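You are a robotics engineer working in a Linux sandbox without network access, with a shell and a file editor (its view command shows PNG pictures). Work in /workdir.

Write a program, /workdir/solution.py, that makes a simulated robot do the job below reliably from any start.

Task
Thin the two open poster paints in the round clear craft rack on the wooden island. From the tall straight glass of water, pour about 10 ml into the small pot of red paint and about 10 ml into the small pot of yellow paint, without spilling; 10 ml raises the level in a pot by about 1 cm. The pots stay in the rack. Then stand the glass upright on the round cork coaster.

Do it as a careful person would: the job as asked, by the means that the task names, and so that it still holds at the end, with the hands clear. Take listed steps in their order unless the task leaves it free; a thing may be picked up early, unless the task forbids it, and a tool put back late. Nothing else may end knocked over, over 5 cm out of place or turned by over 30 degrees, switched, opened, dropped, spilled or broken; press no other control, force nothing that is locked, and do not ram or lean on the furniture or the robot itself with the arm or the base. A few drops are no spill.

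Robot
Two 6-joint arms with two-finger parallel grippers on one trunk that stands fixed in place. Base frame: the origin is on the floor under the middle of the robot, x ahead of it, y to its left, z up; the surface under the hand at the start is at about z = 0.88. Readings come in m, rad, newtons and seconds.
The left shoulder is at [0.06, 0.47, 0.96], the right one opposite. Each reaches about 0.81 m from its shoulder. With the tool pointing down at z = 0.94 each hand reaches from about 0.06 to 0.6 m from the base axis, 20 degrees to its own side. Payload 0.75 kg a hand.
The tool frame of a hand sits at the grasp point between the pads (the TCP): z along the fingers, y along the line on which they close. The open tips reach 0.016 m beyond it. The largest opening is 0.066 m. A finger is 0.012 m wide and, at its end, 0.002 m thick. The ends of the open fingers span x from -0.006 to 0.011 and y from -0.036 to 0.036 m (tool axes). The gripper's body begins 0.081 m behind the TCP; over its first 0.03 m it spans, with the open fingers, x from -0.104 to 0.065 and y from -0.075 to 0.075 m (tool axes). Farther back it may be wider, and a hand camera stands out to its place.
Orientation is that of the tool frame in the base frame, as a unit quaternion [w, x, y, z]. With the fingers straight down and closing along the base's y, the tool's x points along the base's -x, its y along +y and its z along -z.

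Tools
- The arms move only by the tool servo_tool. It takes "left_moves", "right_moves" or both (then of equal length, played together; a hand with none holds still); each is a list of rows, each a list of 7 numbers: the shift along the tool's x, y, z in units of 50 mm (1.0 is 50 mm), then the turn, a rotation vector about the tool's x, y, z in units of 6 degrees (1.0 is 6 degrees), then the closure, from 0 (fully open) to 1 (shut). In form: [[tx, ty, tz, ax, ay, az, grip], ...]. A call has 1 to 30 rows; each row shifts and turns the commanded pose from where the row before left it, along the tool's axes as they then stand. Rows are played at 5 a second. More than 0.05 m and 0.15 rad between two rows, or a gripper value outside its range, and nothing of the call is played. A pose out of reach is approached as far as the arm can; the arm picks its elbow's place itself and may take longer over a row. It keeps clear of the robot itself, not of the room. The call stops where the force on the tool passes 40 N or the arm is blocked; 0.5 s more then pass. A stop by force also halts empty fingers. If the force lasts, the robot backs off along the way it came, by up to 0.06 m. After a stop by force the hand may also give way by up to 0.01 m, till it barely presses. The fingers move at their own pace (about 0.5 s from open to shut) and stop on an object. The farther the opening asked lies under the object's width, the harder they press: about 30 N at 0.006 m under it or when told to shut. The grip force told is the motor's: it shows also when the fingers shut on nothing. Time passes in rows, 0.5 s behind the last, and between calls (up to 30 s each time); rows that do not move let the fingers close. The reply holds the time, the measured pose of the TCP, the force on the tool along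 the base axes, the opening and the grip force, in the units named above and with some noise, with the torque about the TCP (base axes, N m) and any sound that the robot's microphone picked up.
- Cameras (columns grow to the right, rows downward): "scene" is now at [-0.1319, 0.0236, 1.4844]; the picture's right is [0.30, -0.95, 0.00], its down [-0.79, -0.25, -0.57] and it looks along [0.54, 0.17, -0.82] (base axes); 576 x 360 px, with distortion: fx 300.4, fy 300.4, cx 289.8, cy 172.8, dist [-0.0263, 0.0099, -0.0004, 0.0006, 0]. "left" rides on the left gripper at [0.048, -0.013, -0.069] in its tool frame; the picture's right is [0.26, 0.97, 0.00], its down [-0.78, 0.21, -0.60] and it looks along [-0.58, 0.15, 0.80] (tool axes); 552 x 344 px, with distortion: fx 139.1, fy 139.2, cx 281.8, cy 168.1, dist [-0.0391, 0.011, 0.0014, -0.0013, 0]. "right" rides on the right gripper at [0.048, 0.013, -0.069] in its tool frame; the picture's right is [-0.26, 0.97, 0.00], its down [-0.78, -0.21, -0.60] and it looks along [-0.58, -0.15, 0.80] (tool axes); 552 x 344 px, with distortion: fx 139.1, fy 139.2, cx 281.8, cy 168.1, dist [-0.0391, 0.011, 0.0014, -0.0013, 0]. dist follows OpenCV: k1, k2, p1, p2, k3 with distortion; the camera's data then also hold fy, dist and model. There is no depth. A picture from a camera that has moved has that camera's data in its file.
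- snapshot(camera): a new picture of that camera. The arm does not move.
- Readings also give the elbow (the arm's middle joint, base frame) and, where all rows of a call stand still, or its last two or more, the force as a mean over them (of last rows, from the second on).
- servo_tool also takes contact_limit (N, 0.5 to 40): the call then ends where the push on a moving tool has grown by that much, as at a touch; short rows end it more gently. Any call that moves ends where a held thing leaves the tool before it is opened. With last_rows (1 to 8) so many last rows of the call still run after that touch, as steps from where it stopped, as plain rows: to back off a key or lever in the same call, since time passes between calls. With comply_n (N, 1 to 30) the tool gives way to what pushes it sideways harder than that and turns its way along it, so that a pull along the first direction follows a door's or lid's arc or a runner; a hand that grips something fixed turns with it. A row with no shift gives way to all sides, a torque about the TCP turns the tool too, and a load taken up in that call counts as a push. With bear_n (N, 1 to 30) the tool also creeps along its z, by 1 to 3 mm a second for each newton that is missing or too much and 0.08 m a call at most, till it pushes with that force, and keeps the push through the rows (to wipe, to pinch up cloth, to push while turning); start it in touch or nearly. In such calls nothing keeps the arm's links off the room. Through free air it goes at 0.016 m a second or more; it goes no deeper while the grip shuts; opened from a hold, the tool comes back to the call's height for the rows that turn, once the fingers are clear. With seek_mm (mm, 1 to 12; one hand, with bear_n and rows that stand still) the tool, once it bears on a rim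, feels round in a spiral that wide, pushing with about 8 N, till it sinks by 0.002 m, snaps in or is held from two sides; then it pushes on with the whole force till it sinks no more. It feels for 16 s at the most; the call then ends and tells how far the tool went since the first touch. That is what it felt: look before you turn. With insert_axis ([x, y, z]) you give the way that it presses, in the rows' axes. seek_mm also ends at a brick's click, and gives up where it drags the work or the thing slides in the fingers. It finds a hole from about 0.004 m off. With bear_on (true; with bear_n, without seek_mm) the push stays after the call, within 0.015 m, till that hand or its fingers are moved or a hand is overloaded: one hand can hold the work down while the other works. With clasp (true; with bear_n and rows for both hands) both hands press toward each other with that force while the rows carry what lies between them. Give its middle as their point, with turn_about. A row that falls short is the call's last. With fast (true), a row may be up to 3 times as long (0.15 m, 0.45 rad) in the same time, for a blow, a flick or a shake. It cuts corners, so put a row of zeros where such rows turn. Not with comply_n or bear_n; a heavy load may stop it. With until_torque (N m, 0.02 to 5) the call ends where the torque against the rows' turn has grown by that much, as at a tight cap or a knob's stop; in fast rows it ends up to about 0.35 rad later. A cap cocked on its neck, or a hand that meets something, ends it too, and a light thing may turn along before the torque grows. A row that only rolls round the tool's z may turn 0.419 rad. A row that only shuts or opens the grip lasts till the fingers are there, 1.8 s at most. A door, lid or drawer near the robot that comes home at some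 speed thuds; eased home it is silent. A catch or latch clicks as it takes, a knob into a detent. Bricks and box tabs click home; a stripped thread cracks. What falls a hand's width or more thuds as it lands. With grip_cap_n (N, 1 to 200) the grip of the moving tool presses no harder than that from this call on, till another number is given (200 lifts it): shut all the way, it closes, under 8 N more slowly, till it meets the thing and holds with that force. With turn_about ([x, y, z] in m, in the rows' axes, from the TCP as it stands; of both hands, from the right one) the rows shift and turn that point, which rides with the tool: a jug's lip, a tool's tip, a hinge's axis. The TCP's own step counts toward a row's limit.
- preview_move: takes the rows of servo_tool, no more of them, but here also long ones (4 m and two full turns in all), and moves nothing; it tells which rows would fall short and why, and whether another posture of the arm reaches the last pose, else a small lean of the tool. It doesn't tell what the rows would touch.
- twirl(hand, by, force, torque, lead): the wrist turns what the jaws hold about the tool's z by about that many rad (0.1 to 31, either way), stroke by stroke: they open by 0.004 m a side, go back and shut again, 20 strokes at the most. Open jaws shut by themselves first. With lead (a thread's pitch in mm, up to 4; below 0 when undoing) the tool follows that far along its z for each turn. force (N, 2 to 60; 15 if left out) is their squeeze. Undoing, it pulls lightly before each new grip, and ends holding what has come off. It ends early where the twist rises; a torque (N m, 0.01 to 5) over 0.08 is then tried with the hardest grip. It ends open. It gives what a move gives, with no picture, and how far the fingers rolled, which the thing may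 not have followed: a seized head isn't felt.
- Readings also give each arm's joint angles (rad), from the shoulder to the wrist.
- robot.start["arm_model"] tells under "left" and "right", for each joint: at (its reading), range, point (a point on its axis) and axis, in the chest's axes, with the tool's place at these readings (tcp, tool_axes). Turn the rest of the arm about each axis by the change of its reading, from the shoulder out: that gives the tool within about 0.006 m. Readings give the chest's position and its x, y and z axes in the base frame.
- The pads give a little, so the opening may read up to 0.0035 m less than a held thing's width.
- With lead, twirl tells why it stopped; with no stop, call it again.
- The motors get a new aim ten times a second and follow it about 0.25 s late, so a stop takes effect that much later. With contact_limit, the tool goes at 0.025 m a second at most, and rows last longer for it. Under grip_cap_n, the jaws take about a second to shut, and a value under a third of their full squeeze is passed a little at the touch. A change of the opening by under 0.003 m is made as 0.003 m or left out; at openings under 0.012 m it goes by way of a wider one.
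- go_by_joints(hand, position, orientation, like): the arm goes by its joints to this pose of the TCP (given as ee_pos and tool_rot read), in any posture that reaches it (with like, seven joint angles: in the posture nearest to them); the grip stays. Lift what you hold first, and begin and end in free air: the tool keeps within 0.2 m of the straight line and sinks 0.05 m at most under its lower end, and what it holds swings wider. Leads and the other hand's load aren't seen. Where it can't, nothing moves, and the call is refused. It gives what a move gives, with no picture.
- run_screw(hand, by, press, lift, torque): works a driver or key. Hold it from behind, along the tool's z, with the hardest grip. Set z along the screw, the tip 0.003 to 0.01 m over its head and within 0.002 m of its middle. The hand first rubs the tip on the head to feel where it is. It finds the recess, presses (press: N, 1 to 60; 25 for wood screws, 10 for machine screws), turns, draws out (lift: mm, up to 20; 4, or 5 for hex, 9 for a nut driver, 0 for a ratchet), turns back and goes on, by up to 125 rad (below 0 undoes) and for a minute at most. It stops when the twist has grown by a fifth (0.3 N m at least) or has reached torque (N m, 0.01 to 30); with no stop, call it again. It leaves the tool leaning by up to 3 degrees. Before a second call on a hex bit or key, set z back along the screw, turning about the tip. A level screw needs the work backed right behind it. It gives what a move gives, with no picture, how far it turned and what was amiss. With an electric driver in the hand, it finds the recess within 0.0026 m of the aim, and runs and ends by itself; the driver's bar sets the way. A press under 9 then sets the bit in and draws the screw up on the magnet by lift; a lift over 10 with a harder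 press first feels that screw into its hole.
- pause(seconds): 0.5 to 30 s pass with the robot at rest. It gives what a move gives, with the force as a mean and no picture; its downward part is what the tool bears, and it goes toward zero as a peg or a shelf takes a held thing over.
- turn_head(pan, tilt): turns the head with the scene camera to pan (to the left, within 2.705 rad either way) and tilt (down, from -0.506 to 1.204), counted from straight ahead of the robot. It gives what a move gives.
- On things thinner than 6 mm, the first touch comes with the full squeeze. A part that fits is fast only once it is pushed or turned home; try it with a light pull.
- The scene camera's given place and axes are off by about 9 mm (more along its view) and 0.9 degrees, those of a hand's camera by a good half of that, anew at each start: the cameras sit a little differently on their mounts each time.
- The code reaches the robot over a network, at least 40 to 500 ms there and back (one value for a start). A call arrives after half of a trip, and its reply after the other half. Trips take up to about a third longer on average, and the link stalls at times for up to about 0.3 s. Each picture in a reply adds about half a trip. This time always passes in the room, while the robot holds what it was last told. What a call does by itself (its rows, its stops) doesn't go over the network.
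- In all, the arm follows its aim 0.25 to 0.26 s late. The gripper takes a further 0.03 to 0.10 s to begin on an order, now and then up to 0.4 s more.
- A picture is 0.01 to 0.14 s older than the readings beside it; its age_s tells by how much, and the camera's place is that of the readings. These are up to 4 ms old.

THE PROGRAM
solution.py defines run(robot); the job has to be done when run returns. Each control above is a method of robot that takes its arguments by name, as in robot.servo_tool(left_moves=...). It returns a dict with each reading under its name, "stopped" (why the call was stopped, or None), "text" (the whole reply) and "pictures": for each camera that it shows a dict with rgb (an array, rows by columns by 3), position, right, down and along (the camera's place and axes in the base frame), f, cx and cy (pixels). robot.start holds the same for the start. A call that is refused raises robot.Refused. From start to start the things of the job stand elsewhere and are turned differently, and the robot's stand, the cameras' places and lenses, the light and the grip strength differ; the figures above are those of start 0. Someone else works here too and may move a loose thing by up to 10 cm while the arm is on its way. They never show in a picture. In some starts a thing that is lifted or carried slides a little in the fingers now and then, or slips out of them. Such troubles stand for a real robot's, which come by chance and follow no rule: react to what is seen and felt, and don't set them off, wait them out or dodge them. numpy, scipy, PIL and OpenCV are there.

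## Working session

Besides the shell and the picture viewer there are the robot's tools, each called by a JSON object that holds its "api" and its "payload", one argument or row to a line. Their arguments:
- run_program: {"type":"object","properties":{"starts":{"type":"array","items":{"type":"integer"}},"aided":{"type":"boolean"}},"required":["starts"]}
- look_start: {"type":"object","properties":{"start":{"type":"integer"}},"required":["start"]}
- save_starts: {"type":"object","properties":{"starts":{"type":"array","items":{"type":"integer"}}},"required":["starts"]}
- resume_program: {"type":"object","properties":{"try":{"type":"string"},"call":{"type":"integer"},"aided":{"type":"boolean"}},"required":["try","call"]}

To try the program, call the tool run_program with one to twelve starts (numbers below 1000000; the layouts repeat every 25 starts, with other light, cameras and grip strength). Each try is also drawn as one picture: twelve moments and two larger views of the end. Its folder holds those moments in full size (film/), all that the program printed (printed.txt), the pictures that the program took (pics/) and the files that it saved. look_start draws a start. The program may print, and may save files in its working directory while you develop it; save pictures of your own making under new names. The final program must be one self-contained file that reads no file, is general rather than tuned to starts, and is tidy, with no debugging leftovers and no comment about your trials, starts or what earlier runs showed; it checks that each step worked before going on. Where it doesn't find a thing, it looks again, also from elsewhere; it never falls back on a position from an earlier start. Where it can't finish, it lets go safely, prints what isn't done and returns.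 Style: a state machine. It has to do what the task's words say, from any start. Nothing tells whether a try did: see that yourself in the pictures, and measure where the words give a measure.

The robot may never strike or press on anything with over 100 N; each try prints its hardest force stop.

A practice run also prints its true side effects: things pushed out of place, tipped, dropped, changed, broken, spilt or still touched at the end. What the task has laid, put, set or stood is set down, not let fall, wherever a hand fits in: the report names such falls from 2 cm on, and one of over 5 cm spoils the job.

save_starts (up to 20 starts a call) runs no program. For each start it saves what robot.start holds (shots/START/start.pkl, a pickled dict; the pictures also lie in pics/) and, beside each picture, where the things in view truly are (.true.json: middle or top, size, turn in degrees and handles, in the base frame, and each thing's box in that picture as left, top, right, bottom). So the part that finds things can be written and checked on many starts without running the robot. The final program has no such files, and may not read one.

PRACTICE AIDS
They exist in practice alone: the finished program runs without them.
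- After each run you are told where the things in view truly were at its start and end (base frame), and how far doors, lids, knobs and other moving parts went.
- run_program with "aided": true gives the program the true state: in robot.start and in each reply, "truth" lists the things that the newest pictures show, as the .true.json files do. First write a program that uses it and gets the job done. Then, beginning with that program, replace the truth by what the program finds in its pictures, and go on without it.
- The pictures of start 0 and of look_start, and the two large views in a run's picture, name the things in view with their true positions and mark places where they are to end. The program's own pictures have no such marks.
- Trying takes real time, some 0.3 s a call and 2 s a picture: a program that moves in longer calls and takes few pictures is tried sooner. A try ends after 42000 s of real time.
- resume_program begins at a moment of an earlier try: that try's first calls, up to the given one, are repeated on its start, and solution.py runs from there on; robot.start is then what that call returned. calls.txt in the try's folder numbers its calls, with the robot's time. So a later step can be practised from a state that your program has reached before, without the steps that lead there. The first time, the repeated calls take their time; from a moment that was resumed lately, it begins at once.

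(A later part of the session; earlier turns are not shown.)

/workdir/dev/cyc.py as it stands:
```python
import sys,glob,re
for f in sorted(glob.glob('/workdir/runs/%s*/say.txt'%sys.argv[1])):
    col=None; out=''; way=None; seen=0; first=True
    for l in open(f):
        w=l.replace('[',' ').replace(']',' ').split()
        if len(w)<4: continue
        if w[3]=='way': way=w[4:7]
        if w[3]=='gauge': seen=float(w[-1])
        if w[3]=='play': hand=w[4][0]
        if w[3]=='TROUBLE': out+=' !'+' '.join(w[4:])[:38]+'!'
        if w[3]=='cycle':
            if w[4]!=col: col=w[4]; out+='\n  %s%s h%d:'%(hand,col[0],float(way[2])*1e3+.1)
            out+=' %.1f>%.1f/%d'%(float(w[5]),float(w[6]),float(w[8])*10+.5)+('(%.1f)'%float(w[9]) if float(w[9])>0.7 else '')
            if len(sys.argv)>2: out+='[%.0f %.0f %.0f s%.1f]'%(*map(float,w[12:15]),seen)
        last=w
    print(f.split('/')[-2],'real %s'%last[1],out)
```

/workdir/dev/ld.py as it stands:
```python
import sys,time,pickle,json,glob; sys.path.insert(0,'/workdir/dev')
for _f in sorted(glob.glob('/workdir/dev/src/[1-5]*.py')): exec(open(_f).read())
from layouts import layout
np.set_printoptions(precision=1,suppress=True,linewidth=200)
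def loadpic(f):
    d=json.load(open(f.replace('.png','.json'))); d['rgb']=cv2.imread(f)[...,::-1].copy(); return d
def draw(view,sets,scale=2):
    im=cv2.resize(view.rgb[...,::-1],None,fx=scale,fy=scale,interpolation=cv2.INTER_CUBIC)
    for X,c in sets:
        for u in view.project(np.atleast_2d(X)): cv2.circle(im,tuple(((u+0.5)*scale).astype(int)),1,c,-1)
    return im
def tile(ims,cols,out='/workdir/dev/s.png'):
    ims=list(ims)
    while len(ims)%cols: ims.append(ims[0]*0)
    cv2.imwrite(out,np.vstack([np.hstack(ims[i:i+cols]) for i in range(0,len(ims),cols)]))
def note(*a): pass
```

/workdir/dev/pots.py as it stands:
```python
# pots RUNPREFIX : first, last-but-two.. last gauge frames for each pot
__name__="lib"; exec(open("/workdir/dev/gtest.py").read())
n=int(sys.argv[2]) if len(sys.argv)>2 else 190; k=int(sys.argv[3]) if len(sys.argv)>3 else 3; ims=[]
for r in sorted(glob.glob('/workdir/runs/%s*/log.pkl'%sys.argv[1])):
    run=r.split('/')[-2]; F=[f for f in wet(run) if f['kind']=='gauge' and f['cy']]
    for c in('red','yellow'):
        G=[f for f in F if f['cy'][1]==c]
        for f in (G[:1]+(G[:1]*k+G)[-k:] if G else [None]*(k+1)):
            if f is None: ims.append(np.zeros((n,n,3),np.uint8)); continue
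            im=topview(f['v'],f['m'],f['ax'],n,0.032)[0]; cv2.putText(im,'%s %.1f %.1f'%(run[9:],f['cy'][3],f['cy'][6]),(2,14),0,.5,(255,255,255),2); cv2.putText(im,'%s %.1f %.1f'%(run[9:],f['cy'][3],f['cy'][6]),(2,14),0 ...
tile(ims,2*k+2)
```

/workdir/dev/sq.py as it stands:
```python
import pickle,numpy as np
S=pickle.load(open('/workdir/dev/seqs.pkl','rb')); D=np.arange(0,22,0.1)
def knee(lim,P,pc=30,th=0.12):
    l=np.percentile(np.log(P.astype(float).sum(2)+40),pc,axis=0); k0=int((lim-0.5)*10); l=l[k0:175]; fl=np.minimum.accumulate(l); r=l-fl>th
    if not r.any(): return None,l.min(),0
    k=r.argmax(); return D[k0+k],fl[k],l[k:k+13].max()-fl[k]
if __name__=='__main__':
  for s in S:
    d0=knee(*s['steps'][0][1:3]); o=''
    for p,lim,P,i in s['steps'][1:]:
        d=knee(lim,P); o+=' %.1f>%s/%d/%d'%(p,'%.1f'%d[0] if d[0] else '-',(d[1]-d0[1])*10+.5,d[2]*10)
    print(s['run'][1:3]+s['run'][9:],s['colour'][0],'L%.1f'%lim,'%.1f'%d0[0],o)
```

{"api": "run_program", "payload": {
  "starts": [101,104,107,108,112,117,118,119,120,121,122,123],
  "aided": true
}}

```text
start 101: the program ran to its end; ended at 549 s after 266 calls; force stops 0; side effects: none; picture: runs/026_start101/film.png
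truly, at the start (base frame, m): tall glass middle [0.435, -0.085, 0.955], turned 63.0 degrees; poster paint pot middle [0.328, 0.208, 0.92], turned -90.0 degrees; poster paint pot middle [0.343, 0.07, 0.92], turned -90.0 degrees; coaster middle [0.617, -0.213, 0.883], turned -10.0 degrees; paint pot lid middle [0.319, 0.113, 0.951], turned -90.0 degrees; glue cap middle [0.42, 0.17, 1.029], turned -90.0 degrees; paint pot lid middle [0.312, 0.16, 0.951], turned -90.0 degrees; wooden craft stick middle [0.393, 0.077, 0.983], turned -90.0 degrees; wooden craft stick middle [0.404, 0.076, 0.983], turned -90.0 degrees; paint pot lid middle [0.36, 0.13, 0.951], turned -90.0 degrees; wooden craft stick middle [0.415, 0.075, 0.984], turned -90.0 degrees; glue cap middle [0.45, 0.131, 1.023], turned -90.0 degrees; wooden craft stick middle [0.426, 0.075, 0.984], turned -90.0 degrees; glue cap middle [0.414, 0.238, 1.029], turned -90.0 degrees; poster paint pot middle [0.319, 0.113, 0.92], turned -90.0 degrees; art brush middle [0.415, 0.033, 0.967], turned -90.0 degrees
truly, at the end (base frame, m): tall glass middle [0.624, -0.214, 0.961], turned 29.0 degrees; poster paint pot middle [0.328, 0.208, 0.92], turned -90.0 degrees; poster paint pot middle [0.343, 0.07, 0.92], turned -90.0 degrees; coaster middle [0.617, -0.213, 0.883], turned -10.0 degrees; glue cap middle [0.414, 0.238, 1.029], turned -90.0 degrees; paint pot lid middle [0.4, 0.41, 0.886], turned -90.0 degrees; paint pot lid middle [0.4, 0.35, 0.886], turned -90.0 degrees; glue cap middle [0.42, 0.17, 1.029], turned -90.0 degrees; craft glue bottle middle [0.414, 0.238, 0.954], turned -90.0 degrees; glue cap middle [0.45, 0.131, 1.023], turned -90.0 degrees; tacky glue bottle middle [0.42, 0.17, 0.956], turned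 -90.0 degrees; paint pot lid middle [0.312, 0.16, 0.951], turned -90.0 degrees
truly, parts that move: craft turntable turns from 0 (shut) to 360 (open) degrees: -0 at the start, -0 to -0 on the way, -0 at the end
The red paint has got about 9.5 ml.
The yellow paint has got about 9.8 ml.
Both paints are thinned and the glass is on the coaster.

start 104: the program ran to its end; ended at 266 s after 149 calls; force stops 0; side effects: none; picture: runs/026_start104/film.png
truly, at the start (base frame, m): tall glass middle [0.283, -0.252, 0.955], turned -48.0 degrees; poster paint pot middle [0.378, -0.017, 0.92], turned -90.0 degrees; poster paint pot middle [0.393, -0.155, 0.92], turned -90.0 degrees; coaster middle [0.536, -0.334, 0.883], turned -131.0 degrees; art brush middle [0.465, -0.192, 0.967], turned -90.0 degrees; wooden craft stick middle [0.443, -0.148, 0.983], turned -90.0 degrees; wooden craft stick middle [0.454, -0.149, 0.983], turned -90.0 degrees; paint pot lid middle [0.369, -0.112, 0.951], turned -90.0 degrees; wooden craft stick middle [0.465, -0.15, 0.984], turned -90.0 degrees; wooden craft stick middle [0.476, -0.15, 0.984], turned -90.0 degrees; paint pot lid middle [0.35, 0.26, 0.886], turned -90.0 degrees; poster paint pot middle [0.369, -0.112, 0.92], turned -90.0 degrees; paint pot lid middle [0.41, -0.095, 0.951], turned -90.0 degrees; paint pot lid middle [0.362, -0.065, 0.951], turned -90.0 degrees; glue cap middle [0.5, -0.094, 1.023], turned -90.0 degrees; glue cap middle [0.47, -0.055, 1.029], turned -90.0 degrees
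truly, at the end (base frame, m): tall glass middle [0.541, -0.331, 0.961], turned 38.0 degrees; poster paint pot middle [0.378, -0.017, 0.92], turned -90.0 degrees; poster paint pot middle [0.393, -0.155, 0.92], turned -90.0 degrees; coaster middle [0.538, -0.335, 0.883], turned -131.0 degrees; art brush middle [0.465, -0.192, 0.967], turned -90.0 degrees; paint pot lid middle [0.35, 0.26, 0.886], turned -90.0 degrees; wooden craft stick middle [0.443, -0.148, 0.982], turned -90.0 degrees; wooden craft stick middle [0.454, -0.149, 0.983], turned -90.0 degrees; wooden craft stick middle [0.465, -0.149, 0.984], turned -90.0 degrees; wooden craft stick middle [0.476, -0.15, 0.984], turned -90.0 degrees; paint pot lid middle [0.35, 0.2, 0.886], turned -90.0 degrees
truly, parts that move: craft turntable turns from 0 (shut) to 360 (open) degrees: -0 at the start, -0 to -0 on the way, -0 at the end
take: the glass may have been moved
The red paint has got about 9.8 ml.
The yellow paint has got about 10.4 ml.
Both paints are thinned and the glass is on the coaster.

start 107: the program ran to its end; ended at 241 s after 123 calls; force stops 0; side effects: none; picture: runs/026_start107/film.png
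truly, at the start (base frame, m): tall glass middle [0.475, -0.211, 0.955], turned -56.0 degrees; poster paint pot middle [0.378, 0.08, 0.92], turned -90.0 degrees; poster paint pot middle [0.393, -0.058, 0.92], turned -90.0 degrees; coaster middle [0.594, -0.267, 0.883], turned 170.0 degrees; art brush middle [0.465, -0.095, 0.967], turned -90.0 degrees; wooden craft stick middle [0.443, -0.051, 0.983], turned -90.0 degrees; wooden craft stick middle [0.454, -0.052, 0.983], turned -90.0 degrees; wooden craft stick middle [0.465, -0.053, 0.984], turned -90.0 degrees; paint pot lid middle [0.369, -0.015, 0.951], turned -90.0 degrees; wooden craft stick middle [0.476, -0.053, 0.984], turned -90.0 degrees; paint pot lid middle [0.35, 0.41, 0.886], turned -90.0 degrees; paint pot lid middle [0.41, 0.002, 0.951], turned -90.0 degrees; poster paint pot middle [0.369, -0.015, 0.92], turned -90.0 degrees; paint pot lid middle [0.362, 0.032, 0.951], turned -90.0 degrees; paint pot lid middle [0.35, 0.35, 0.886], turned -90.0 degrees; glue cap middle [0.5, 0.003, 1.023], turned -90.0 degrees
truly, at the end (base frame, m): tall glass middle [0.595, -0.264, 0.961], turned 1.0 degrees; poster paint pot middle [0.378, 0.08, 0.92], turned -90.0 degrees; poster paint pot middle [0.393, -0.058, 0.92], turned -90.0 degrees; coaster middle [0.594, -0.267, 0.883], turned 170.0 degrees; paint pot lid middle [0.35, 0.41, 0.886], turned -90.0 degrees; paint pot lid middle [0.35, 0.35, 0.886], turned -90.0 degrees; glue cap middle [0.464, 0.11, 1.029], turned -90.0 degrees
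truly, parts that move: craft turntable turns from 0 (shut) to 360 (open) degrees: -0 at the start, -0 to -0 on the way, -0 at the end
The red paint has got about 10.6 ml.
The yellow paint has got about 10.0 ml.
Both paints are thinned and the glass is on the coaster.

start 108: the program ran to its end; ended at 229 s after 126 calls; force stops 0; side effects: none; picture: runs/026_start108/film.png
truly, at the start (base frame, m): tall glass middle [0.365, -0.331, 0.955], turned -114.0 degrees; poster paint pot middle [0.328, -0.031, 0.92], turned -90.0 degrees; poster paint pot middle [0.343, -0.169, 0.92], turned -90.0 degrees; coaster middle [0.518, -0.376, 0.883], turned -148.0 degrees; art brush middle [0.415, -0.206, 0.967], turned -90.0 degrees; wooden craft stick middle [0.393, -0.162, 0.983], turned -90.0 degrees; wooden craft stick middle [0.404, -0.163, 0.983], turned -90.0 degrees; wooden craft stick middle [0.415, -0.164, 0.984], turned -90.0 degrees; wooden craft stick middle [0.426, -0.164, 0.984], turned -90.0 degrees; paint pot lid middle [0.319, -0.126, 0.951], turned -90.0 degrees; glue cap middle [0.45, -0.108, 1.023], turned -90.0 degrees; paint pot lid middle [0.36, -0.109, 0.951], turned -90.0 degrees; green pencil middle [0.46, -0.146, 0.971], turned -90.0 degrees; paint pot lid middle [0.3, 0.31, 0.886], turned -90.0 degrees; glue cap middle [0.42, -0.069, 1.029], turned -90.0 degrees; green pencil middle [0.474, -0.151, 0.968], turned -90.0 degrees
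truly, at the end (base frame, m): tall glass middle [0.515, -0.374, 0.961], turned -51.0 degrees; poster paint pot middle [0.328, -0.031, 0.92], turned -90.0 degrees; poster paint pot middle [0.343, -0.169, 0.92], turned -90.0 degrees; coaster middle [0.518, -0.376, 0.883], turned -148.0 degrees; art brush middle [0.415, -0.206, 0.967], turned -90.0 degrees; paint pot lid middle [0.3, 0.31, 0.886], turned -90.0 degrees; wooden craft stick middle [0.404, -0.163, 0.983], turned -90.0 degrees; wooden craft stick middle [0.393, -0.162, 0.982], turned -90.0 degrees; wooden craft stick middle [0.415, -0.164, 0.984], turned -90.0 degrees; wooden craft stick middle [0.426, -0.164, 0.984], turned -90.0 degrees; paint pot lid middle [0.3, 0.25, 0.886], turned -90.0 degrees; glue cap middle [0.45, -0.108, 1.023], turned -90.0 degrees; green pencil middle [0.46, -0.146, 0.971], turned -90.0 degrees; green pencil middle [0.474, -0.151, 0.968], turned -90.0 degrees
truly, parts that move: craft turntable turns from 0 (shut) to 360 (open) degrees: -0 at the start, -0 to -0 on the way, -0 at the end
The red paint has got about 8.7 ml.
The yellow paint has got about 9.3 ml.
set_on_coaster: the coaster is not under the glass
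Both paints are thinned and the glass is on the coaster.

start 112: the program ran to its end; ended at 225 s after 120 calls; force stops 0; side effects: none; picture: runs/026_start112/film.png
truly, at the start (base frame, m): tall glass middle [0.297, -0.317, 0.955], turned -170.0 degrees; poster paint pot middle [0.328, -0.001, 0.92], turned -90.0 degrees; poster paint pot middle [0.343, -0.139, 0.92], turned -90.0 degrees; coaster middle [0.462, -0.392, 0.883], turned -79.0 degrees; art brush middle [0.415, -0.176, 0.967], turned -90.0 degrees; paint pot lid middle [0.3, 0.31, 0.886], turned -90.0 degrees; wooden craft stick middle [0.393, -0.132, 0.983], turned -90.0 degrees; wooden craft stick middle [0.404, -0.133, 0.983], turned -90.0 degrees; wooden craft stick middle [0.415, -0.134, 0.984], turned -90.0 degrees; wooden craft stick middle [0.426, -0.134, 0.984], turned -90.0 degrees; paint pot lid middle [0.3, 0.25, 0.886], turned -90.0 degrees; green pencil middle [0.46, -0.116, 0.971], turned -90.0 degrees; green pencil middle [0.474, -0.121, 0.968], turned -90.0 degrees; paint pot lid middle [0.319, -0.096, 0.951], turned -90.0 degrees; glue cap middle [0.45, -0.078, 1.023], turned -90.0 degrees; paint pot lid middle [0.36, -0.079, 0.951], turned -90.0 degrees
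truly, at the end (base frame, m): tall glass middle [0.463, -0.39, 0.961], turned -79.0 degrees; poster paint pot middle [0.328, -0.001, 0.92], turned -90.0 degrees; poster paint pot middle [0.343, -0.139, 0.92], turned -90.0 degrees; coaster middle [0.462, -0.392, 0.883], turned -79.0 degrees; paint pot lid middle [0.3, 0.31, 0.886], turned -90.0 degrees; art brush middle [0.415, -0.176, 0.967], turned -90.0 degrees; paint pot lid middle [0.3, 0.25, 0.886], turned -90.0 degrees; wooden craft stick middle [0.404, -0.133, 0.983], turned -90.0 degrees; wooden craft stick middle [0.415, -0.133, 0.984], turned -90.0 degrees; wooden craft stick middle [0.393, -0.132, 0.982], turned -90.0 degrees; wooden craft stick middle [0.426, -0.134, 0.984], turned -90.0 degrees
truly, parts that move: craft turntable turns from 0 (shut) to 360 (open) degrees: -0 at the start, -0 to -0 on the way, -0 at the end
The red paint has got about 9.5 ml.
The yellow paint has got about 9.0 ml.
Both paints are thinned and the glass is on the coaster.

start 117: the program ran to its end; ended at 621 s after 348 calls; force stops 0; side effects: none; picture: runs/026_start117/film.png
truly, at the start (base frame, m): tall glass middle [0.349, -0.183, 0.955], turned 106.0 degrees; poster paint pot middle [0.374, 0.215, 0.92], turned 1.0 degrees; poster paint pot middle [0.36, 0.07, 0.92], turned -90.0 degrees; coaster middle [0.5, -0.088, 0.883], turned -95.0 degrees; paint pot lid middle [0.329, 0.16, 0.951], turned -90.0 degrees; paint pot lid middle [0.336, 0.113, 0.951], turned -90.0 degrees; glue cap middle [0.437, 0.17, 1.029], turned -90.0 degrees; paint pot lid middle [0.377, 0.13, 0.951], turned -90.0 degrees; wooden craft stick middle [0.41, 0.077, 0.983], turned -90.0 degrees;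 glue cap middle [0.431, 0.238, 1.029], turned -90.0 degrees; wooden craft stick middle [0.421, 0.076, 0.983], turned -90.0 degrees; poster paint pot middle [0.329, 0.16, 0.92], turned -90.0 degrees; poster paint pot middle [0.336, 0.113, 0.92], turned -90.0 degrees; wooden craft stick middle [0.432, 0.075, 0.984], turned -90.0 degrees; glue cap middle [0.467, 0.131, 1.023], turned -90.0 degrees; wooden craft stick middle [0.443, 0.075, 0.984], turned -90.0 degrees
truly, at the end (base frame, m): tall glass middle [0.502, -0.084, 0.961], turned 55.0 degrees; poster paint pot middle [0.374, 0.215, 0.92], turned 1.0 degrees; poster paint pot middle [0.36, 0.07, 0.92], turned -90.0 degrees; coaster middle [0.5, -0.088, 0.883], turned -94.0 degrees; glue cap middle [0.431, 0.238, 1.029], turned -90.0 degrees; paint pot lid middle [0.35, 0.41, 0.886], turned -90.0 degrees; paint pot lid middle [0.35, 0.35, 0.886], turned -90.0 degrees; glue cap middle [0.437, 0.17, 1.029], turned -90.0 degrees; craft glue bottle middle [0.431, 0.238, 0.954], turned -90.0 degrees; glue cap middle [0.467, 0.131, 1.023], turned -90.0 degrees; paint pot lid middle [0.329, 0.16, 0.951], turned -90.0 degrees; tacky glue bottle middle [0.437, 0.17, 0.956], turned -90.0 degrees
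truly, parts that move: craft turntable turns from 0 (shut) to 360 (open) degrees: -0 at the start, -0 to -0 on the way, -0 at the end
aim: the glass slid in the fingers
aim: the left arm has no clear way to the red pot
aim: the right arm has no clear way to the red pot
aim: the glass slid in the fingers
The red paint has got about 10.7 ml.
The yellow paint has got about 10.0 ml.
Both paints are thinned and the glass is on the coaster.

start 118: the program ran to its end; ended at 201 s after 115 calls; force stops 0; side effects: none; picture: runs/026_start118/film.png
truly, at the start (base frame, m): tall glass middle [0.361, -0.31, 0.955], turned 104.0 degrees; poster paint pot middle [0.378, 0.015, 0.92], turned -90.0 degrees; poster paint pot middle [0.393, -0.123, 0.92], turned -90.0 degrees; coaster middle [0.6, -0.347, 0.883], turned -179.0 degrees; art brush middle [0.465, -0.16, 0.967], turned -90.0 degrees; wooden craft stick middle [0.443, -0.116, 0.983], turned -90.0 degrees; wooden craft stick middle [0.454, -0.117, 0.983], turned -90.0 degrees; wooden craft stick middle [0.465, -0.118, 0.984], turned -90.0 degrees; wooden craft stick middle [0.476, -0.118, 0.984], turned -90.0 degrees; paint pot lid middle [0.35, 0.31, 0.886], turned -90.0 degrees; paint pot lid middle [0.369, -0.08, 0.951], turned -90.0 degrees; green pencil middle [0.51, -0.1, 0.971], turned -90.0 degrees; paint pot lid middle [0.41, -0.063, 0.951], turned -90.0 degrees; glue cap middle [0.5, -0.062, 1.023], turned -90.0 degrees; poster paint pot middle [0.369, -0.08, 0.92], turned -90.0 degrees; green pencil middle [0.524, -0.105, 0.968], turned -90.0 degrees
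truly, at the end (base frame, m): tall glass middle [0.599, -0.347, 0.961], turned 178.0 degrees; poster paint pot middle [0.378, 0.015, 0.92], turned -90.0 degrees; poster paint pot middle [0.393, -0.123, 0.92], turned -90.0 degrees; coaster middle [0.6, -0.347, 0.883], turned -179.0 degrees; paint pot lid middle [0.35, 0.31, 0.886], turned -90.0 degrees; paint pot lid middle [0.35, 0.25, 0.886], turned -90.0 degrees; art brush middle [0.465, -0.16, 0.967], turned -90.0 degrees
truly, parts that move: craft turntable turns from 0 (shut) to 360 (open) degrees: -0 at the start, -0 to -0 on the way, -0 at the end
The red paint has got about 9.7 ml.
The yellow paint has got about 9.0 ml.
Both paints are thinned and the glass is on the coaster.

start 119: the program ran to its end; ended at 207 s after 122 calls; force stops 0; side effects: none; picture: runs/026_start119/film.png
truly, at the start (base frame, m): tall glass middle [0.362, -0.16, 0.955], turned 89.0 degrees; poster paint pot middle [0.438, 0.058, 0.92], turned -90.0 degrees; poster paint pot middle [0.453, -0.08, 0.92], turned -90.0 degrees; coaster middle [0.63, -0.269, 0.883], turned -96.0 degrees; paint pot lid middle [0.429, -0.037, 0.951], turned -90.0 degrees; wooden craft stick middle [0.503, -0.073, 0.983], turned -90.0 degrees; art brush middle [0.525, -0.117, 0.967], turned -90.0 degrees; wooden craft stick middle [0.514, -0.074, 0.983], turned -90.0 degrees; wooden craft stick middle [0.525, -0.075, 0.984], turned -90.0 degrees; poster paint pot middle [0.429, -0.037, 0.92], turned -90.0 degrees; paint pot lid middle [0.422, 0.01, 0.951], turned -90.0 degrees; wooden craft stick middle [0.536, -0.075, 0.984], turned -90.0 degrees; paint pot lid middle [0.47, -0.02, 0.951], turned -90.0 degrees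; paint pot lid middle [0.3, 0.26, 0.886], turned -90.0 degrees; poster paint pot middle [0.422, 0.01, 0.92], turned -90.0 degrees; poster paint pot middle [0.47, -0.02, 0.92], turned -90.0 degrees
truly, at the end (base frame, m): tall glass middle [0.632, -0.269, 0.961], turned 151.0 degrees; poster paint pot middle [0.438, 0.058, 0.92], turned -90.0 degrees; poster paint pot middle [0.453, -0.08, 0.92], turned -90.0 degrees; coaster middle [0.63, -0.269, 0.883], turned -96.0 degrees; paint pot lid middle [0.3, 0.26, 0.886], turned -90.0 degrees
truly, parts that move: craft turntable turns from 0 (shut) to 360 (open) degrees: -0 at the start, -0 to -0 on the way, -0 at the end
The red paint has got about 9.7 ml.
The yellow paint has got about 9.8 ml.
Both paints are thinned and the glass is on the coaster.

start 120: the program ran to its end; ended at 312 s after 150 calls; force stops 0; side effects: none; picture: runs/026_start120/film.png
truly, at the start (base frame, m): tall glass middle [0.345, -0.248, 0.955], turned -131.0 degrees; poster paint pot middle [0.378, 0.039, 0.92], turned -90.0 degrees; poster paint pot middle [0.393, -0.099, 0.92], turned -90.0 degrees; coaster middle [0.617, -0.313, 0.883], turned 11.0 degrees; art brush middle [0.465, -0.136, 0.967], turned -90.0 degrees; wooden craft stick middle [0.443, -0.092, 0.983], turned -90.0 degrees; wooden craft stick middle [0.454, -0.093, 0.983], turned -90.0 degrees; paint pot lid middle [0.35, 0.31, 0.886], turned -90.0 degrees; wooden craft stick middle [0.465, -0.094, 0.984], turned -90.0 degrees; paint pot lid middle [0.369, -0.056, 0.951], turned -90.0 degrees; wooden craft stick middle [0.476, -0.094, 0.984], turned -90.0 degrees; paint pot lid middle [0.35, 0.25, 0.886], turned -90.0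 degrees; paint pot lid middle [0.41, -0.039, 0.951], turned -90.0 degrees; poster paint pot middle [0.369, -0.056, 0.92], turned -90.0 degrees; paint pot lid middle [0.362, -0.009, 0.951], turned -90.0 degrees; glue cap middle [0.5, -0.038, 1.023], turned -90.0 degrees
truly, at the end (base frame, m): tall glass middle [0.617, -0.321, 0.961], turned -62.0 degrees; poster paint pot middle [0.378, 0.039, 0.92], turned -90.0 degrees; poster paint pot middle [0.393, -0.099, 0.92], turned -90.0 degrees; coaster middle [0.617, -0.313, 0.883], turned 11.0 degrees; paint pot lid middle [0.35, 0.31, 0.886], turned -90.0 degrees; paint pot lid middle [0.35, 0.25, 0.886], turned -90.0 degrees; art brush middle [0.465, -0.136, 0.967], turned -90.0 degrees
truly, parts that move: craft turntable turns from 0 (shut) to 360 (open) degrees: -0 at the start, -0 to -0 on the way, -0 at the end
take: the glass may have been moved
The red paint has got about 9.1 ml.
The yellow paint has got about 9.6 ml.
Both paints are thinned and the glass is on the coaster.

start 121: the program ran to its end; ended at 400 s after 215 calls; force stops 0; side effects: none; picture: runs/026_start121/film.png
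truly, at the start (base frame, m): tall glass middle [0.494, -0.047, 0.955], turned -68.0 degrees; poster paint pot middle [0.328, 0.208, 0.92], turned -90.0 degrees; poster paint pot middle [0.343, 0.07, 0.92], turned -90.0 degrees; coaster middle [0.499, -0.172, 0.883], turned 44.0 degrees; paint pot lid middle [0.319, 0.113, 0.951], turned -90.0 degrees; wooden craft stick middle [0.393, 0.077, 0.983], turned -90.0 degrees; glue cap middle [0.42, 0.17, 1.029], turned -90.0 degrees; paint pot lid middle [0.312, 0.16, 0.951], turned -90.0 degrees; wooden craft stick middle [0.404, 0.076, 0.983], turned -90.0 degrees; paint pot lid middle [0.361, 0.13, 0.951], turned -90.0 degrees; wooden craft stick middle [0.415, 0.075, 0.984], turned -90.0 degrees; glue cap middle [0.45, 0.131, 1.023], turned -90.0 degrees; wooden craft stick middle [0.426, 0.075, 0.984], turned -90.0 degrees; glue cap middle [0.414, 0.238, 1.029], turned -90.0 degrees; art brush middle [0.415, 0.033, 0.967], turned -90.0 degrees; poster paint pot middle [0.319, 0.113, 0.92], turned -90.0 degrees
truly, at the end (base frame, m): tall glass middle [0.499, -0.166, 0.961], turned -113.0 degrees; poster paint pot middle [0.328, 0.208, 0.92], turned -90.0 degrees; poster paint pot middle [0.343, 0.07, 0.92], turned -90.0 degrees; coaster middle [0.499, -0.172, 0.883], turned 44.0 degrees; glue cap middle [0.414, 0.238, 1.029], turned -90.0 degrees; paint pot lid middle [0.35, 0.41, 0.886], turned -90.0 degrees; paint pot lid middle [0.35, 0.35, 0.886], turned -90.0 degrees; glue cap middle [0.42, 0.17, 1.029], turned -90.0 degrees; craft glue bottle middle [0.414, 0.238, 0.954], turned -90.0 degrees; glue cap middle [0.45, 0.131, 1.023], turned -90.0 degrees; tacky glue bottle middle [0.42, 0.17, 0.956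], turned -90.0 degrees; paint pot lid middle [0.312, 0.16, 0.951], turned -90.0 degrees
truly, parts that move: craft turntable turns from 0 (shut) to 360 (open) degrees: -0 at the start, -0 to -0 on the way, -0 at the end
aim: the left arm fell short of its aim
The red paint has got about 10.2 ml.
The yellow paint has got about 9.1 ml.
Both paints are thinned and the glass is on the coaster.

start 122: the program ran to its end; ended at 360 s after 172 calls; force stops 0; side effects: none; picture: runs/026_start122/film.png
truly, at the start (base frame, m): tall glass middle [0.309, -0.003, 0.955], turned 34.0 degrees; poster paint pot middle [0.241, 0.258, 0.92], turned -90.0 degrees; poster paint pot middle [0.256, 0.12, 0.92], turned -90.0 degrees; coaster middle [0.402, -0.189, 0.883], turned 122.0 degrees; glue cap middle [0.333, 0.22, 1.029], turned -90.0 degrees; wooden craft stick middle [0.306, 0.127, 0.983], turned -90.0 degrees; glue cap middle [0.363, 0.181, 1.023], turned -90.0 degrees; wooden craft stick middle [0.317, 0.126, 0.983], turned -90.0 degrees; wooden craft stick middle [0.328, 0.125, 0.984], turned -90.0 degrees; wooden craft stick middle [0.339, 0.125, 0.984], turned -90.0 degrees; art brush middle [0.328, 0.083, 0.967], turned -90.0 degrees; paint pot lid middle [0.232, 0.163, 0.951], turned -90.0 degrees; paint pot lid middle [0.273, 0.18, 0.951], turned -90.0 degrees; glue cap middle [0.327, 0.288, 1.029], turned -90.0 degrees; paint pot lid middle [0.225, 0.21, 0.951], turned -90.0 degrees; green pencil middle [0.373, 0.143, 0.971], turned -90.0 degrees
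truly, at the end (base frame, m): tall glass middle [0.403, -0.192, 0.961], turned 11.0 degrees; poster paint pot middle [0.241, 0.258, 0.92], turned -90.0 degrees; poster paint pot middle [0.256, 0.12, 0.92], turned -90.0 degrees; coaster middle [0.403, -0.189, 0.883], turned 122.0 degrees; glue cap middle [0.327, 0.288, 1.029], turned -90.0 degrees; glue cap middle [0.333, 0.22, 1.029], turned -90.0 degrees; craft glue bottle middle [0.327, 0.288, 0.954], turned -90.0 degrees; paint pot lid middle [0.35, 0.46, 0.886], turned -90.0 degrees; paint pot lid middle [0.35, 0.4, 0.886], turned -90.0 degrees; glue cap middle [0.363, 0.181, 1.023], turned -90.0 degrees; tacky glue bottle middle [0.333, 0.22, 0.956], turned -90.0 degrees; paint pot lid middle [0.225, 0.21, 0.951], turned -90.0 degrees; paper glue bottle middle [0.363, 0.181, 0.953], turned -90.0 degrees; paint pot lid middle [0.273, 0.18, 0.951], turned -90.0 degrees; craft turntable middle [0.347, 0.194, 0.928], turned to -0.0 degrees (shut 0.0, open 360.0); green pencil middle [0.373, 0.143, 0.971], turned -90.0 degrees
truly, parts that move: craft turntable turns from 0 (shut) to 360 (open) degrees: -0 at the start, -0 to -0 on the way, -0 at the end
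The red paint has got about 10.4 ml.
The yellow paint has got about 10.0 ml.
Both paints are thinned and the glass is on the coaster.

start 123: the program ran to its end; ended at 243 s after 117 calls; force stops 0; side effects: none; picture: runs/026_start123/film.png
truly, at the start (base frame, m): tall glass middle [0.404, -0.263, 0.955], turned 72.0 degrees; poster paint pot middle [0.283, 0.058, 0.92], turned -90.0 degrees; poster paint pot middle [0.298, -0.08, 0.92], turned -90.0 degrees; coaster middle [0.549, -0.272, 0.883], turned -169.0 degrees; art brush middle [0.37, -0.117, 0.967], turned -90.0 degrees; wooden craft stick middle [0.37, -0.075, 0.984], turned -90.0 degrees; wooden craft stick middle [0.381, -0.075, 0.984], turned -90.0 degrees; wooden craft stick middle [0.359, -0.074, 0.983], turned -90.0 degrees; wooden craft stick middle [0.348, -0.073, 0.983], turned -90.0 degrees; paint pot lid middle [0.3, 0.26, 0.886], turned -90.0 degrees; green pencil middle [0.415, -0.057, 0.971], turned -90.0 degrees; green pencil middle [0.429, -0.062, 0.968], turned -90.0 degrees; glue cap middle [0.405, -0.019, 1.023], turned -90.0 degrees; paint pot lid middle [0.274, -0.037, 0.951], turned -90.0 degrees; paint pot lid middle [0.3, 0.2, 0.886], turned -90.0 degrees; paint pot lid middle [0.315, -0.02, 0.951], turned -90.0 degrees
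truly, at the end (base frame, m): tall glass middle [0.552, -0.27, 0.961], turned 128.0 degrees; poster paint pot middle [0.283, 0.058, 0.92], turned -90.0 degrees; poster paint pot middle [0.298, -0.08, 0.92], turned -90.0 degrees; coaster middle [0.55, -0.272, 0.883], turned -169.0 degrees; paint pot lid middle [0.3, 0.26, 0.886], turned -90.0 degrees; glue cap middle [0.369, 0.088, 1.029], turned -90.0 degrees; art brush middle [0.37, -0.117, 0.967], turned -90.0 degrees
truly, parts that move: craft turntable turns from 0 (shut) to 360 (open) degrees: -0 at the start, -0 to -0 on the way, -0 at the end
The red paint has got about 9.6 ml.
The yellow paint has got about 8.8 ml.
Both paints are thinned and the glass is on the coaster.
```

```bash
cd /workdir/dev; python cyc.py 026 | cut -c1-260; python pots.py 026 160 2
```

```text
026_start101 real 4287 
  lr h15: 70.5>9.8/0 72.7>9.9/0 74.9>9.8/1 77.1>7.6/0(1.5) 78.4>6.3/1(3.7) 78.3>6.3/1(4.8) 78.5>4.9/7(7.6) 78.5>5.5/9(9.5)
  ry h15: 70.5>11.4/0 72.7>11.4/0 74.9>11.4/0 77.1>10.2/0(0.8) 78.7>3.6/3(6.5) 77.6>3.3/6(8.3) 77.6>0.0/9(9.8)
026_start104 real 3554  !the glass may have been moved!
  rr h18: 70.5>10.6/0 72.7>10.3/0 74.9>10.4/0 77.1>10.4/0 79.3>9.3/0(1.0) 80.6>5.5/0(4.6) 80.7>3.6/0(6.7) 80.2>2.7/4(7.8) 80.8>0.0/9(9.8)
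  ry h15: 70.5>11.6/0 72.7>11.8/0 74.9>11.9/0 77.1>10.3/1(0.8) 78.6>10.0/0(1.8) 79.8>6.4/0(4.9) 79.8>5.8/1(6.4) 79.6>4.9/2(7.2) 80.7>0.0/12(10.4)
026_start107 real 3508 
  rr h18: 70.5>10.2/0 72.7>10.5/1 74.9>10.7/0 77.1>8.7/1(1.0) 78.4>3.3/4(6.5) 77.3>2.7/7(7.8) 77.8>0.0/13(10.6)
  ry h18: 70.5>11.5/0 72.7>11.5/0 74.9>11.7/0 77.1>10.8/0 79.1>5.7/0(4.4) 79.2>0.0/6(8.3) 78.3>0.0/10(10.0)
026_start108 real 3553 
  rr h15: 70.5>11.2/0 72.7>11.0/0 74.9>11.1/1 77.1>10.3/0 78.9>8.3/0(2.7) 79.2>6.2/0(4.9) 79.6>3.4/3(7.4) 79.8>7.8/3(8.7)
  ry h15: 70.5>12.0/0 72.7>11.8/0 74.9>11.8/0 77.1>9.2/0(2.1) 77.9>6.9/1(5.1) 77.9>5.0/2(6.9) 78.6>3.1/9(9.3) !the coaster is not under the glass!
026_start112 real 3203 
  rr h18: 70.5>9.9/0 72.7>10.2/0 74.9>10.3/0 77.1>10.4/1 79.3>3.8/1(2.7) 79.2>3.6/11(9.5)
  ry h15: 70.5>12.1/0 72.7>11.9/0 74.9>11.9/1 77.1>10.4/1(1.2) 78.2>9.6/1(2.6) 78.9>7.4/0(4.6) 79.4>5.7/0(6.5) 79.0>5.4/0(7.2) 80.2>3.9/5(8.5) 79.5>3.7/8(9.0)
026_start117 real 3500  !the glass slid in the fingers! !the left arm has no clear way to the r! !the right arm has no clear way to the ! !the glass slid in the fingers!
  lr h24: 70.5>10.2/0 72.7>10.2/0 74.9>10.3/0 77.1>8.6/0(1.0) 78.4>4.8/-1(4.8) 78.4>5.4/4(7.2) 78.7>0.0/12(10.7)
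  ry h15: 70.5>11.1/0 72.7>11.3/-1 74.9>11.2/0 77.1>11.1/0 79.3>9.8/-1(0.9) 80.7>6.7/0(4.1) 80.4>3.8/0(6.4) 80.3>3.2/3(7.8) 80.8>0.0/11(10.0)
026_start118 real 2663 
  rr h18: 70.5>10.2/0 72.7>10.4/0 74.9>10.3/0 77.1>9.1/0 78.8>2.7/1(3.5) 78.8>0.0/9(9.7)
  ry h15: 70.5>12.1/0 72.7>12.1/1 74.9>12.1/1 77.1>10.1/0(1.4) 78.6>5.8/0(5.6) 78.0>4.6/1(7.3) 78.6>3.4/6(9.0)
026_start119 real 3025 
  rr h18: 70.5>9.2/0 72.7>10.2/1 74.9>9.0/0 77.1>9.4/0 79.3>7.0/0(1.6) 80.6>5.0/7(5.8) 80.0>0.0/9(9.7)
  ry h15: 70.5>11.5/0 72.7>11.5/0 74.9>11.6/0 77.1>11.4/0 79.3>10.3/0(0.9) 80.7>3.9/3(6.4) 79.7>3.9/8(8.3) 79.2>0.0/9(9.8)
026_start120 real 4043  !the glass may have been moved!
  rr h18: 70.5>9.3/0 72.7>9.5/1 74.9>9.4/0 77.1>7.5/1(1.2) 78.2>5.6/0(3.5) 78.3>5.0/4(6.1) 78.2>4.4/8(8.3) 78.0>5.6/5(8.6) 78.0>4.1/7(9.1)
  ry h15: 70.5>12.0/0 72.7>12.1/0 74.9>12.0/0 77.1>10.1/0(1.4) 78.5>8.2/1(3.9) 78.2>8.1/1(4.9) 79.1>6.0/0(6.1) 79.0>6.1/4(7.3) 79.9>2.9/11(9.6)
026_start121 real 3394  !the left arm fell short of its aim!
  lr h18: 70.5>10.3/0 72.7>10.3/1 74.9>10.3/1 77.1>7.0/1(2.5) 77.6>4.3/1(5.8) 77.3>2.7/7(7.8) 77.5>0.0/11(10.2)
  ry h15: 70.5>11.2/0 72.7>11.2/0 74.9>11.0/1 77.1>10.3/0 78.9>8.4/0(2.6) 79.3>5.2/0(5.6) 79.2>4.3/1(7.0) 80.1>5.4/6(9.1)
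026_start122 real 3589 
  lr h18: 70.5>10.9/0 72.7>11.1/0 74.9>10.1/0 76.9>8.0/0(2.7) 77.2>6.1/0(4.8) 77.6>3.4/3(7.3) 77.9>0.0/12(10.4)
  ry h18: 70.5>11.1/0 72.7>11.3/1 74.9>11.5/0 77.1>11.1/0 79.3>7.9/1(2.5) 79.8>5.9/0(5.1) 79.9>3.6/7(7.6) 80.0>0.0/10(10.0)
026_start123 real 3428 
  rr h18: 70.5>9.8/0 72.7>9.7/0 74.9>9.8/0 77.1>9.9/0 79.3>6.0/0(2.7) 79.7>3.3/5(6.6) 78.9>5.7/9(8.6) 78.5>4.4/9(9.6)
  ry h18: 70.5>11.0/0 72.7>10.9/0 74.9>10.9/1 77.1>11.0/0 79.3>8.2/1(2.2) 80.1>4.8/0(5.6) 79.8>3.5/4(7.5) 80.2>3.5/6(8.8)
```

View /workdir/dev/s.png

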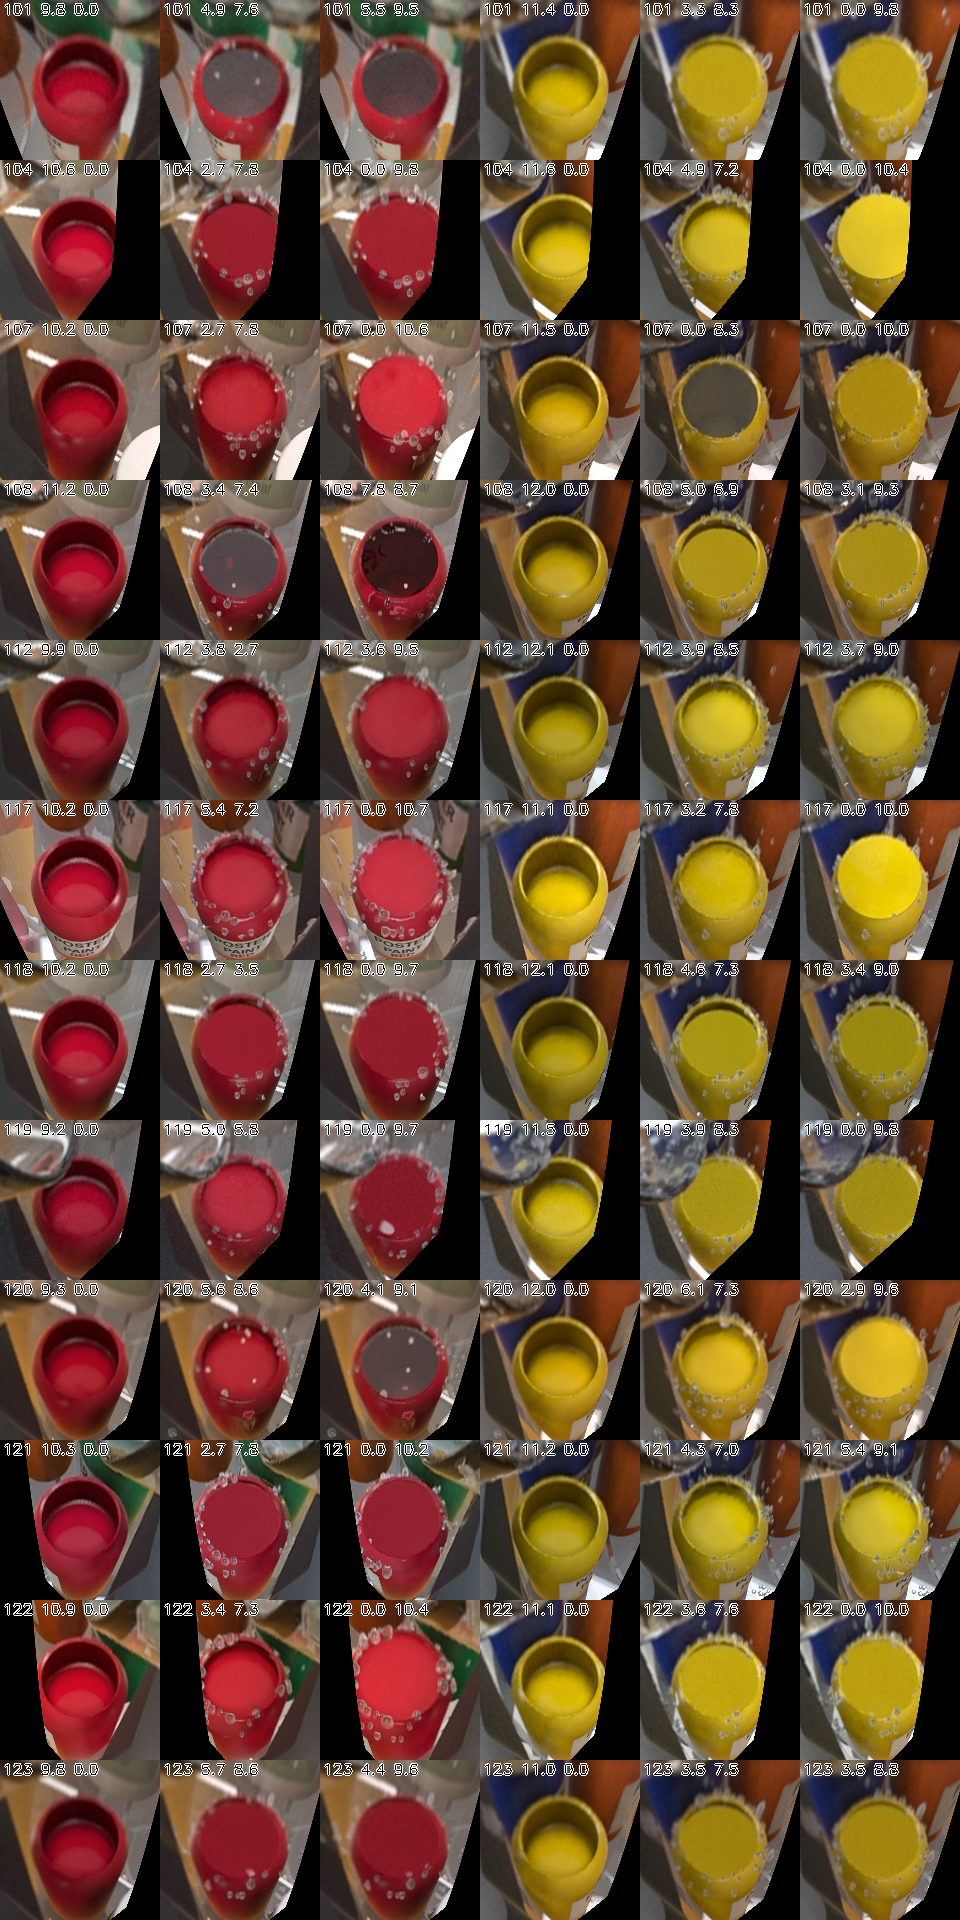

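```bash
cd /workdir/dev && cat pf.py; echo ------; cat dsim.py; echo -----; cat seqs.py | head -40
```

```text
import pickle,numpy as np,sys
from sq import S,knee
from scipy.optimize import minimize
def feats(s):
    d0=knee(*s['steps'][0][1:3]); out=[]
    for p,lim,P,i in s['steps'][1:]:
        d=knee(lim,P); out.append((p,None if d[0] is None else d0[0]-d[0],d[1]-d0[1]))
    return out
name=lambda s:s['run'][1:3]+'_'+s['run'][9:]+s['colour'][0]
LAB={'22_12r':(11.3,.8),'22_24y':(10.8,.8),'22_4y':(10.2,1),'22_7r':(5.2,.5),'22_7y':(8,.8),'22_1y':(8.4,.7)}
F={name(s):feats(s) for s in S}
def bell(x,s): return np.exp(-.5*(x/s)**2)/(2.5066*s)
P0=dict(gain=2.0,pw=1.7,sg=.2,sp=.2,so=.25,thin=.8,sr=.6,vis=6.3,sh0=4.7,shk=.17,shs=.22,deep=.15)
def run(f,P,lab=None,N=20000,show=False):
    r=np.random.default_rng(0); on=r.uniform(69,81,N); gain=P['gain']*np.exp(P['sg']*r.normal(size=N)); g=np.zeros(N); vis=P['vis']+.8*r.normal(size=N); ll=0; hist=np.zeros((N,0))
    for k,(p,rise,sh) in enumerate(f):
        over=np.maximum(p-on-g/8+P['so']*r.normal(size=N),0); g=g+gain*(over/3)**P['pw']*np.exp(P['sp']*r.normal(size=N)); hist=np.column_stack([hist,g])
        hid=g>vis
        if rise is None: w=np.where(hid,np.clip((g-5)/8,.05,.7),.01)
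        else:
            seen=(1-P['deep'])*bell(rise-g-P['thin']*np.minimum(g/.3,1)*np.exp(-g/2),np.where(g<.1,.3,P['sr']))+P['deep']*bell(rise-np.maximum(g-2,0),1.2)
            w=np.where(hid,(1-np.clip((g-5)/8,.05,.7))*(.3*bell(rise-g,P['sr'])+.7*bell(rise-5.5,1.2)),seen)+.004
        w=w*(bell(sh-P['shk']*np.maximum(g-P['sh0'],0),np.interp(g,[3,6],[.1,P['shs']]))+.03)
        if lab and k==len(f)-1: w=w*bell(g-lab[0],lab[1])
        ll+=np.log(w.mean()); i=np.searchsorted(np.cumsum(w/w.sum()),(np.arange(N)+.5)/N).clip(0,N-1); on,gain,g,vis,hist=on[i]+.05*r.normal(size=N),gain[i],g[i],vis[i],hist[i]
    if show: print('ll %.1f onset %.1f gain %.2f'%(ll,on.mean(),gain.mean()),' '.join('%.1f:%.1f(%s,%d)'%(x[0],m,'-' if x[1] is None else '%.1f'%x[1],x[2]*10+.5) for x,m in zip(f,hist.mean(0)) if m>.05),'+-%.1f'%g.std())
    return ll
if __name__=='__main__':
    P=dict(P0); tot=lambda P:sum(run(f,P,LAB.get(n),8000) for n,f in F.items())
    best=tot(P); print(best)
    for step in(1.3,1.15,1.07):
        for k in P:
            for m in(step,1/step):
                m=m if k not in('vis','sh0') else m**.4
                while True:
                    Q=dict(P); Q[k]*=m; t=tot(Q)
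                    if t>best+.15: P,best=Q,t
                    else: break
        print(round(best,1),{k:round(v,2) for k,v in P.items()})
    for n,f in F.items(): print(n,end=' '); run(f,P,None,show=True)
------
exec(open('/workdir/dev/ld.py').read())
def trial(seed,gm=2.0,pw=1.7,v=False):
    r=np.random.default_rng(seed); on=r.normal(74.7,2.2); gain=gm*np.exp(.15*r.normal()); vis=r.normal(6.2,.8); sh0=r.normal(4.7,.7); g=0; d=Dose(Level(.011,0)); e0=r.normal(0,.2); wet=0; n=0; big=0; o=''
    d.read(d.dry)
    while not d.over():
        p=d.next_tilts().max()/DEG; n+=1
        if r.random()<.02: on+=r.normal()
        x=gain*(max(p-on-g/8+r.normal(0,.22),0)/3)**pw*np.exp(r.normal(0,.2)); g+=x; wet+=x>.05; big=max(big,x)
        if g<vis: rise=g+.5*min(g/.3,1)*np.exp(-g/2)+e0+r.normal(0,.5 if g>.1 else .2)-(2 if r.random()<.05 and g>3 else 0)
        elif r.random()<np.clip((g-5)/8,.05,.7): rise=None
        else: rise=g+r.normal(0,.5) if r.random()<.3 and g<8.5 else r.normal(5.5,1.1)
        if r.random()<.02: rise=r.uniform(0,8)
        d.read(Level(None if rise is None else .011-rise/ML_PER_RISE,.17*max(g-sh0,0)+r.normal(0,np.interp(g,[3,6],[.06,.18]))))
        o+=' %.1f:%.1f/%.1f'%(p,g,d.given())
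    if v: print(round(on,1),o)
    return g,wet,n,big
if __name__=='__main__':
    for s in range(5): trial(s,v=True)
    for gm,pw in((2,1.7),(1.6,1.7),(2.5,1.7),(2,1.2),(2,2.2)):
        R=np.array([trial(s,gm,pw) for s in range(300)]); print(gm,pw,'g',np.percentile(R[:,0],[1,5,25,50,75,95,99]),'wet %.1f n %.1f'%(R[:,1].mean(),R[:,2].mean()),'big',np.percentile(R[:,3],[50,95,99]))
-----
__name__="lib"; exec(open("/workdir/dev/gtest.py").read())
def profile(view, mouth, up, span=0.5, pc=40):
    sight = mouth - view.place
    ahead, angles = unit(across(sight, up)), np.linspace(-span, span, 25)[:, None]
    limit = (POT_BORE - POT_MOUTH) * -(sight @ up) / (sight @ ahead + POT_MOUTH)
    depths = np.arange(0, 0.022, 0.0001)
    wall = mouth + POT_BORE * (np.cos(angles) * ahead + np.sin(angles) * np.cross(up, ahead))
    wall = wall[:, None] - depths[:, None] * up
    wall = wall[view.shows(wall[:, 50])]
    return limit*1e3, view.read(smooth(view.rgb,0.4), wall).astype(np.float16)
S=[]
for r in sorted(sum((glob.glob('/workdir/runs/%s*/log.pkl'%p) for p in sys.argv[1:]),[])):
    run=r.split('/')[-2]; L=load(run); F={f['i']:f for f in wet(run) if f['kind']=='gauge'}; pend=None; hd=None; seq=None; lastplay=None; up=UP
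    for i,e in enumerate(L,1):
        if e[0]=='note':
            n=e[1]
            if n[0]=='hold' and (hd is None or seq is None or slid(hd,holdof(n))): hd=holdof(n)
            if n[0]=='STATE' and n[1]=='aim': seq=None
            if n[0]=='play': lastplay=n
        if e[0]=='servo_tool' and seq is not None and lastplay:
            rows=np.array(list(e[1].values())[0]); h=lastplay[1]; c=np.cumsum(rows[:,5])*6*DEG
            if np.abs(rows[:,:5]).max()<1e-6 and np.abs(c).max()>4*DEG and abs(c[-1])<3*DEG:
                q=lastplay[3].copy(); lag=lastplay[4][5]*1e-3; k=np.abs(c).argmax(); q[5]+=-lag+SIDE[h]*c[k]
                pend=(tilt_of(seq['hold'],forward(h,q)[1],seq['up'])/DEG, len(rows))
        if i in F:
            f=F[i]; lim,P=profile(f['v'],f['m'],f['ax'])
            if seq is None: seq=dict(run=run,colour=f['colour'],hold=hd,up=f['ax'],steps=[(None,lim,P,i)]); S.append(seq)
            elif pend: seq['steps'].append((pend[0],lim,P,i)); pend=None
            seq['hold']=hd
for s in S: del s['hold']
pickle.dump(S,open('/workdir/dev/seqs.pkl','wb'))
```

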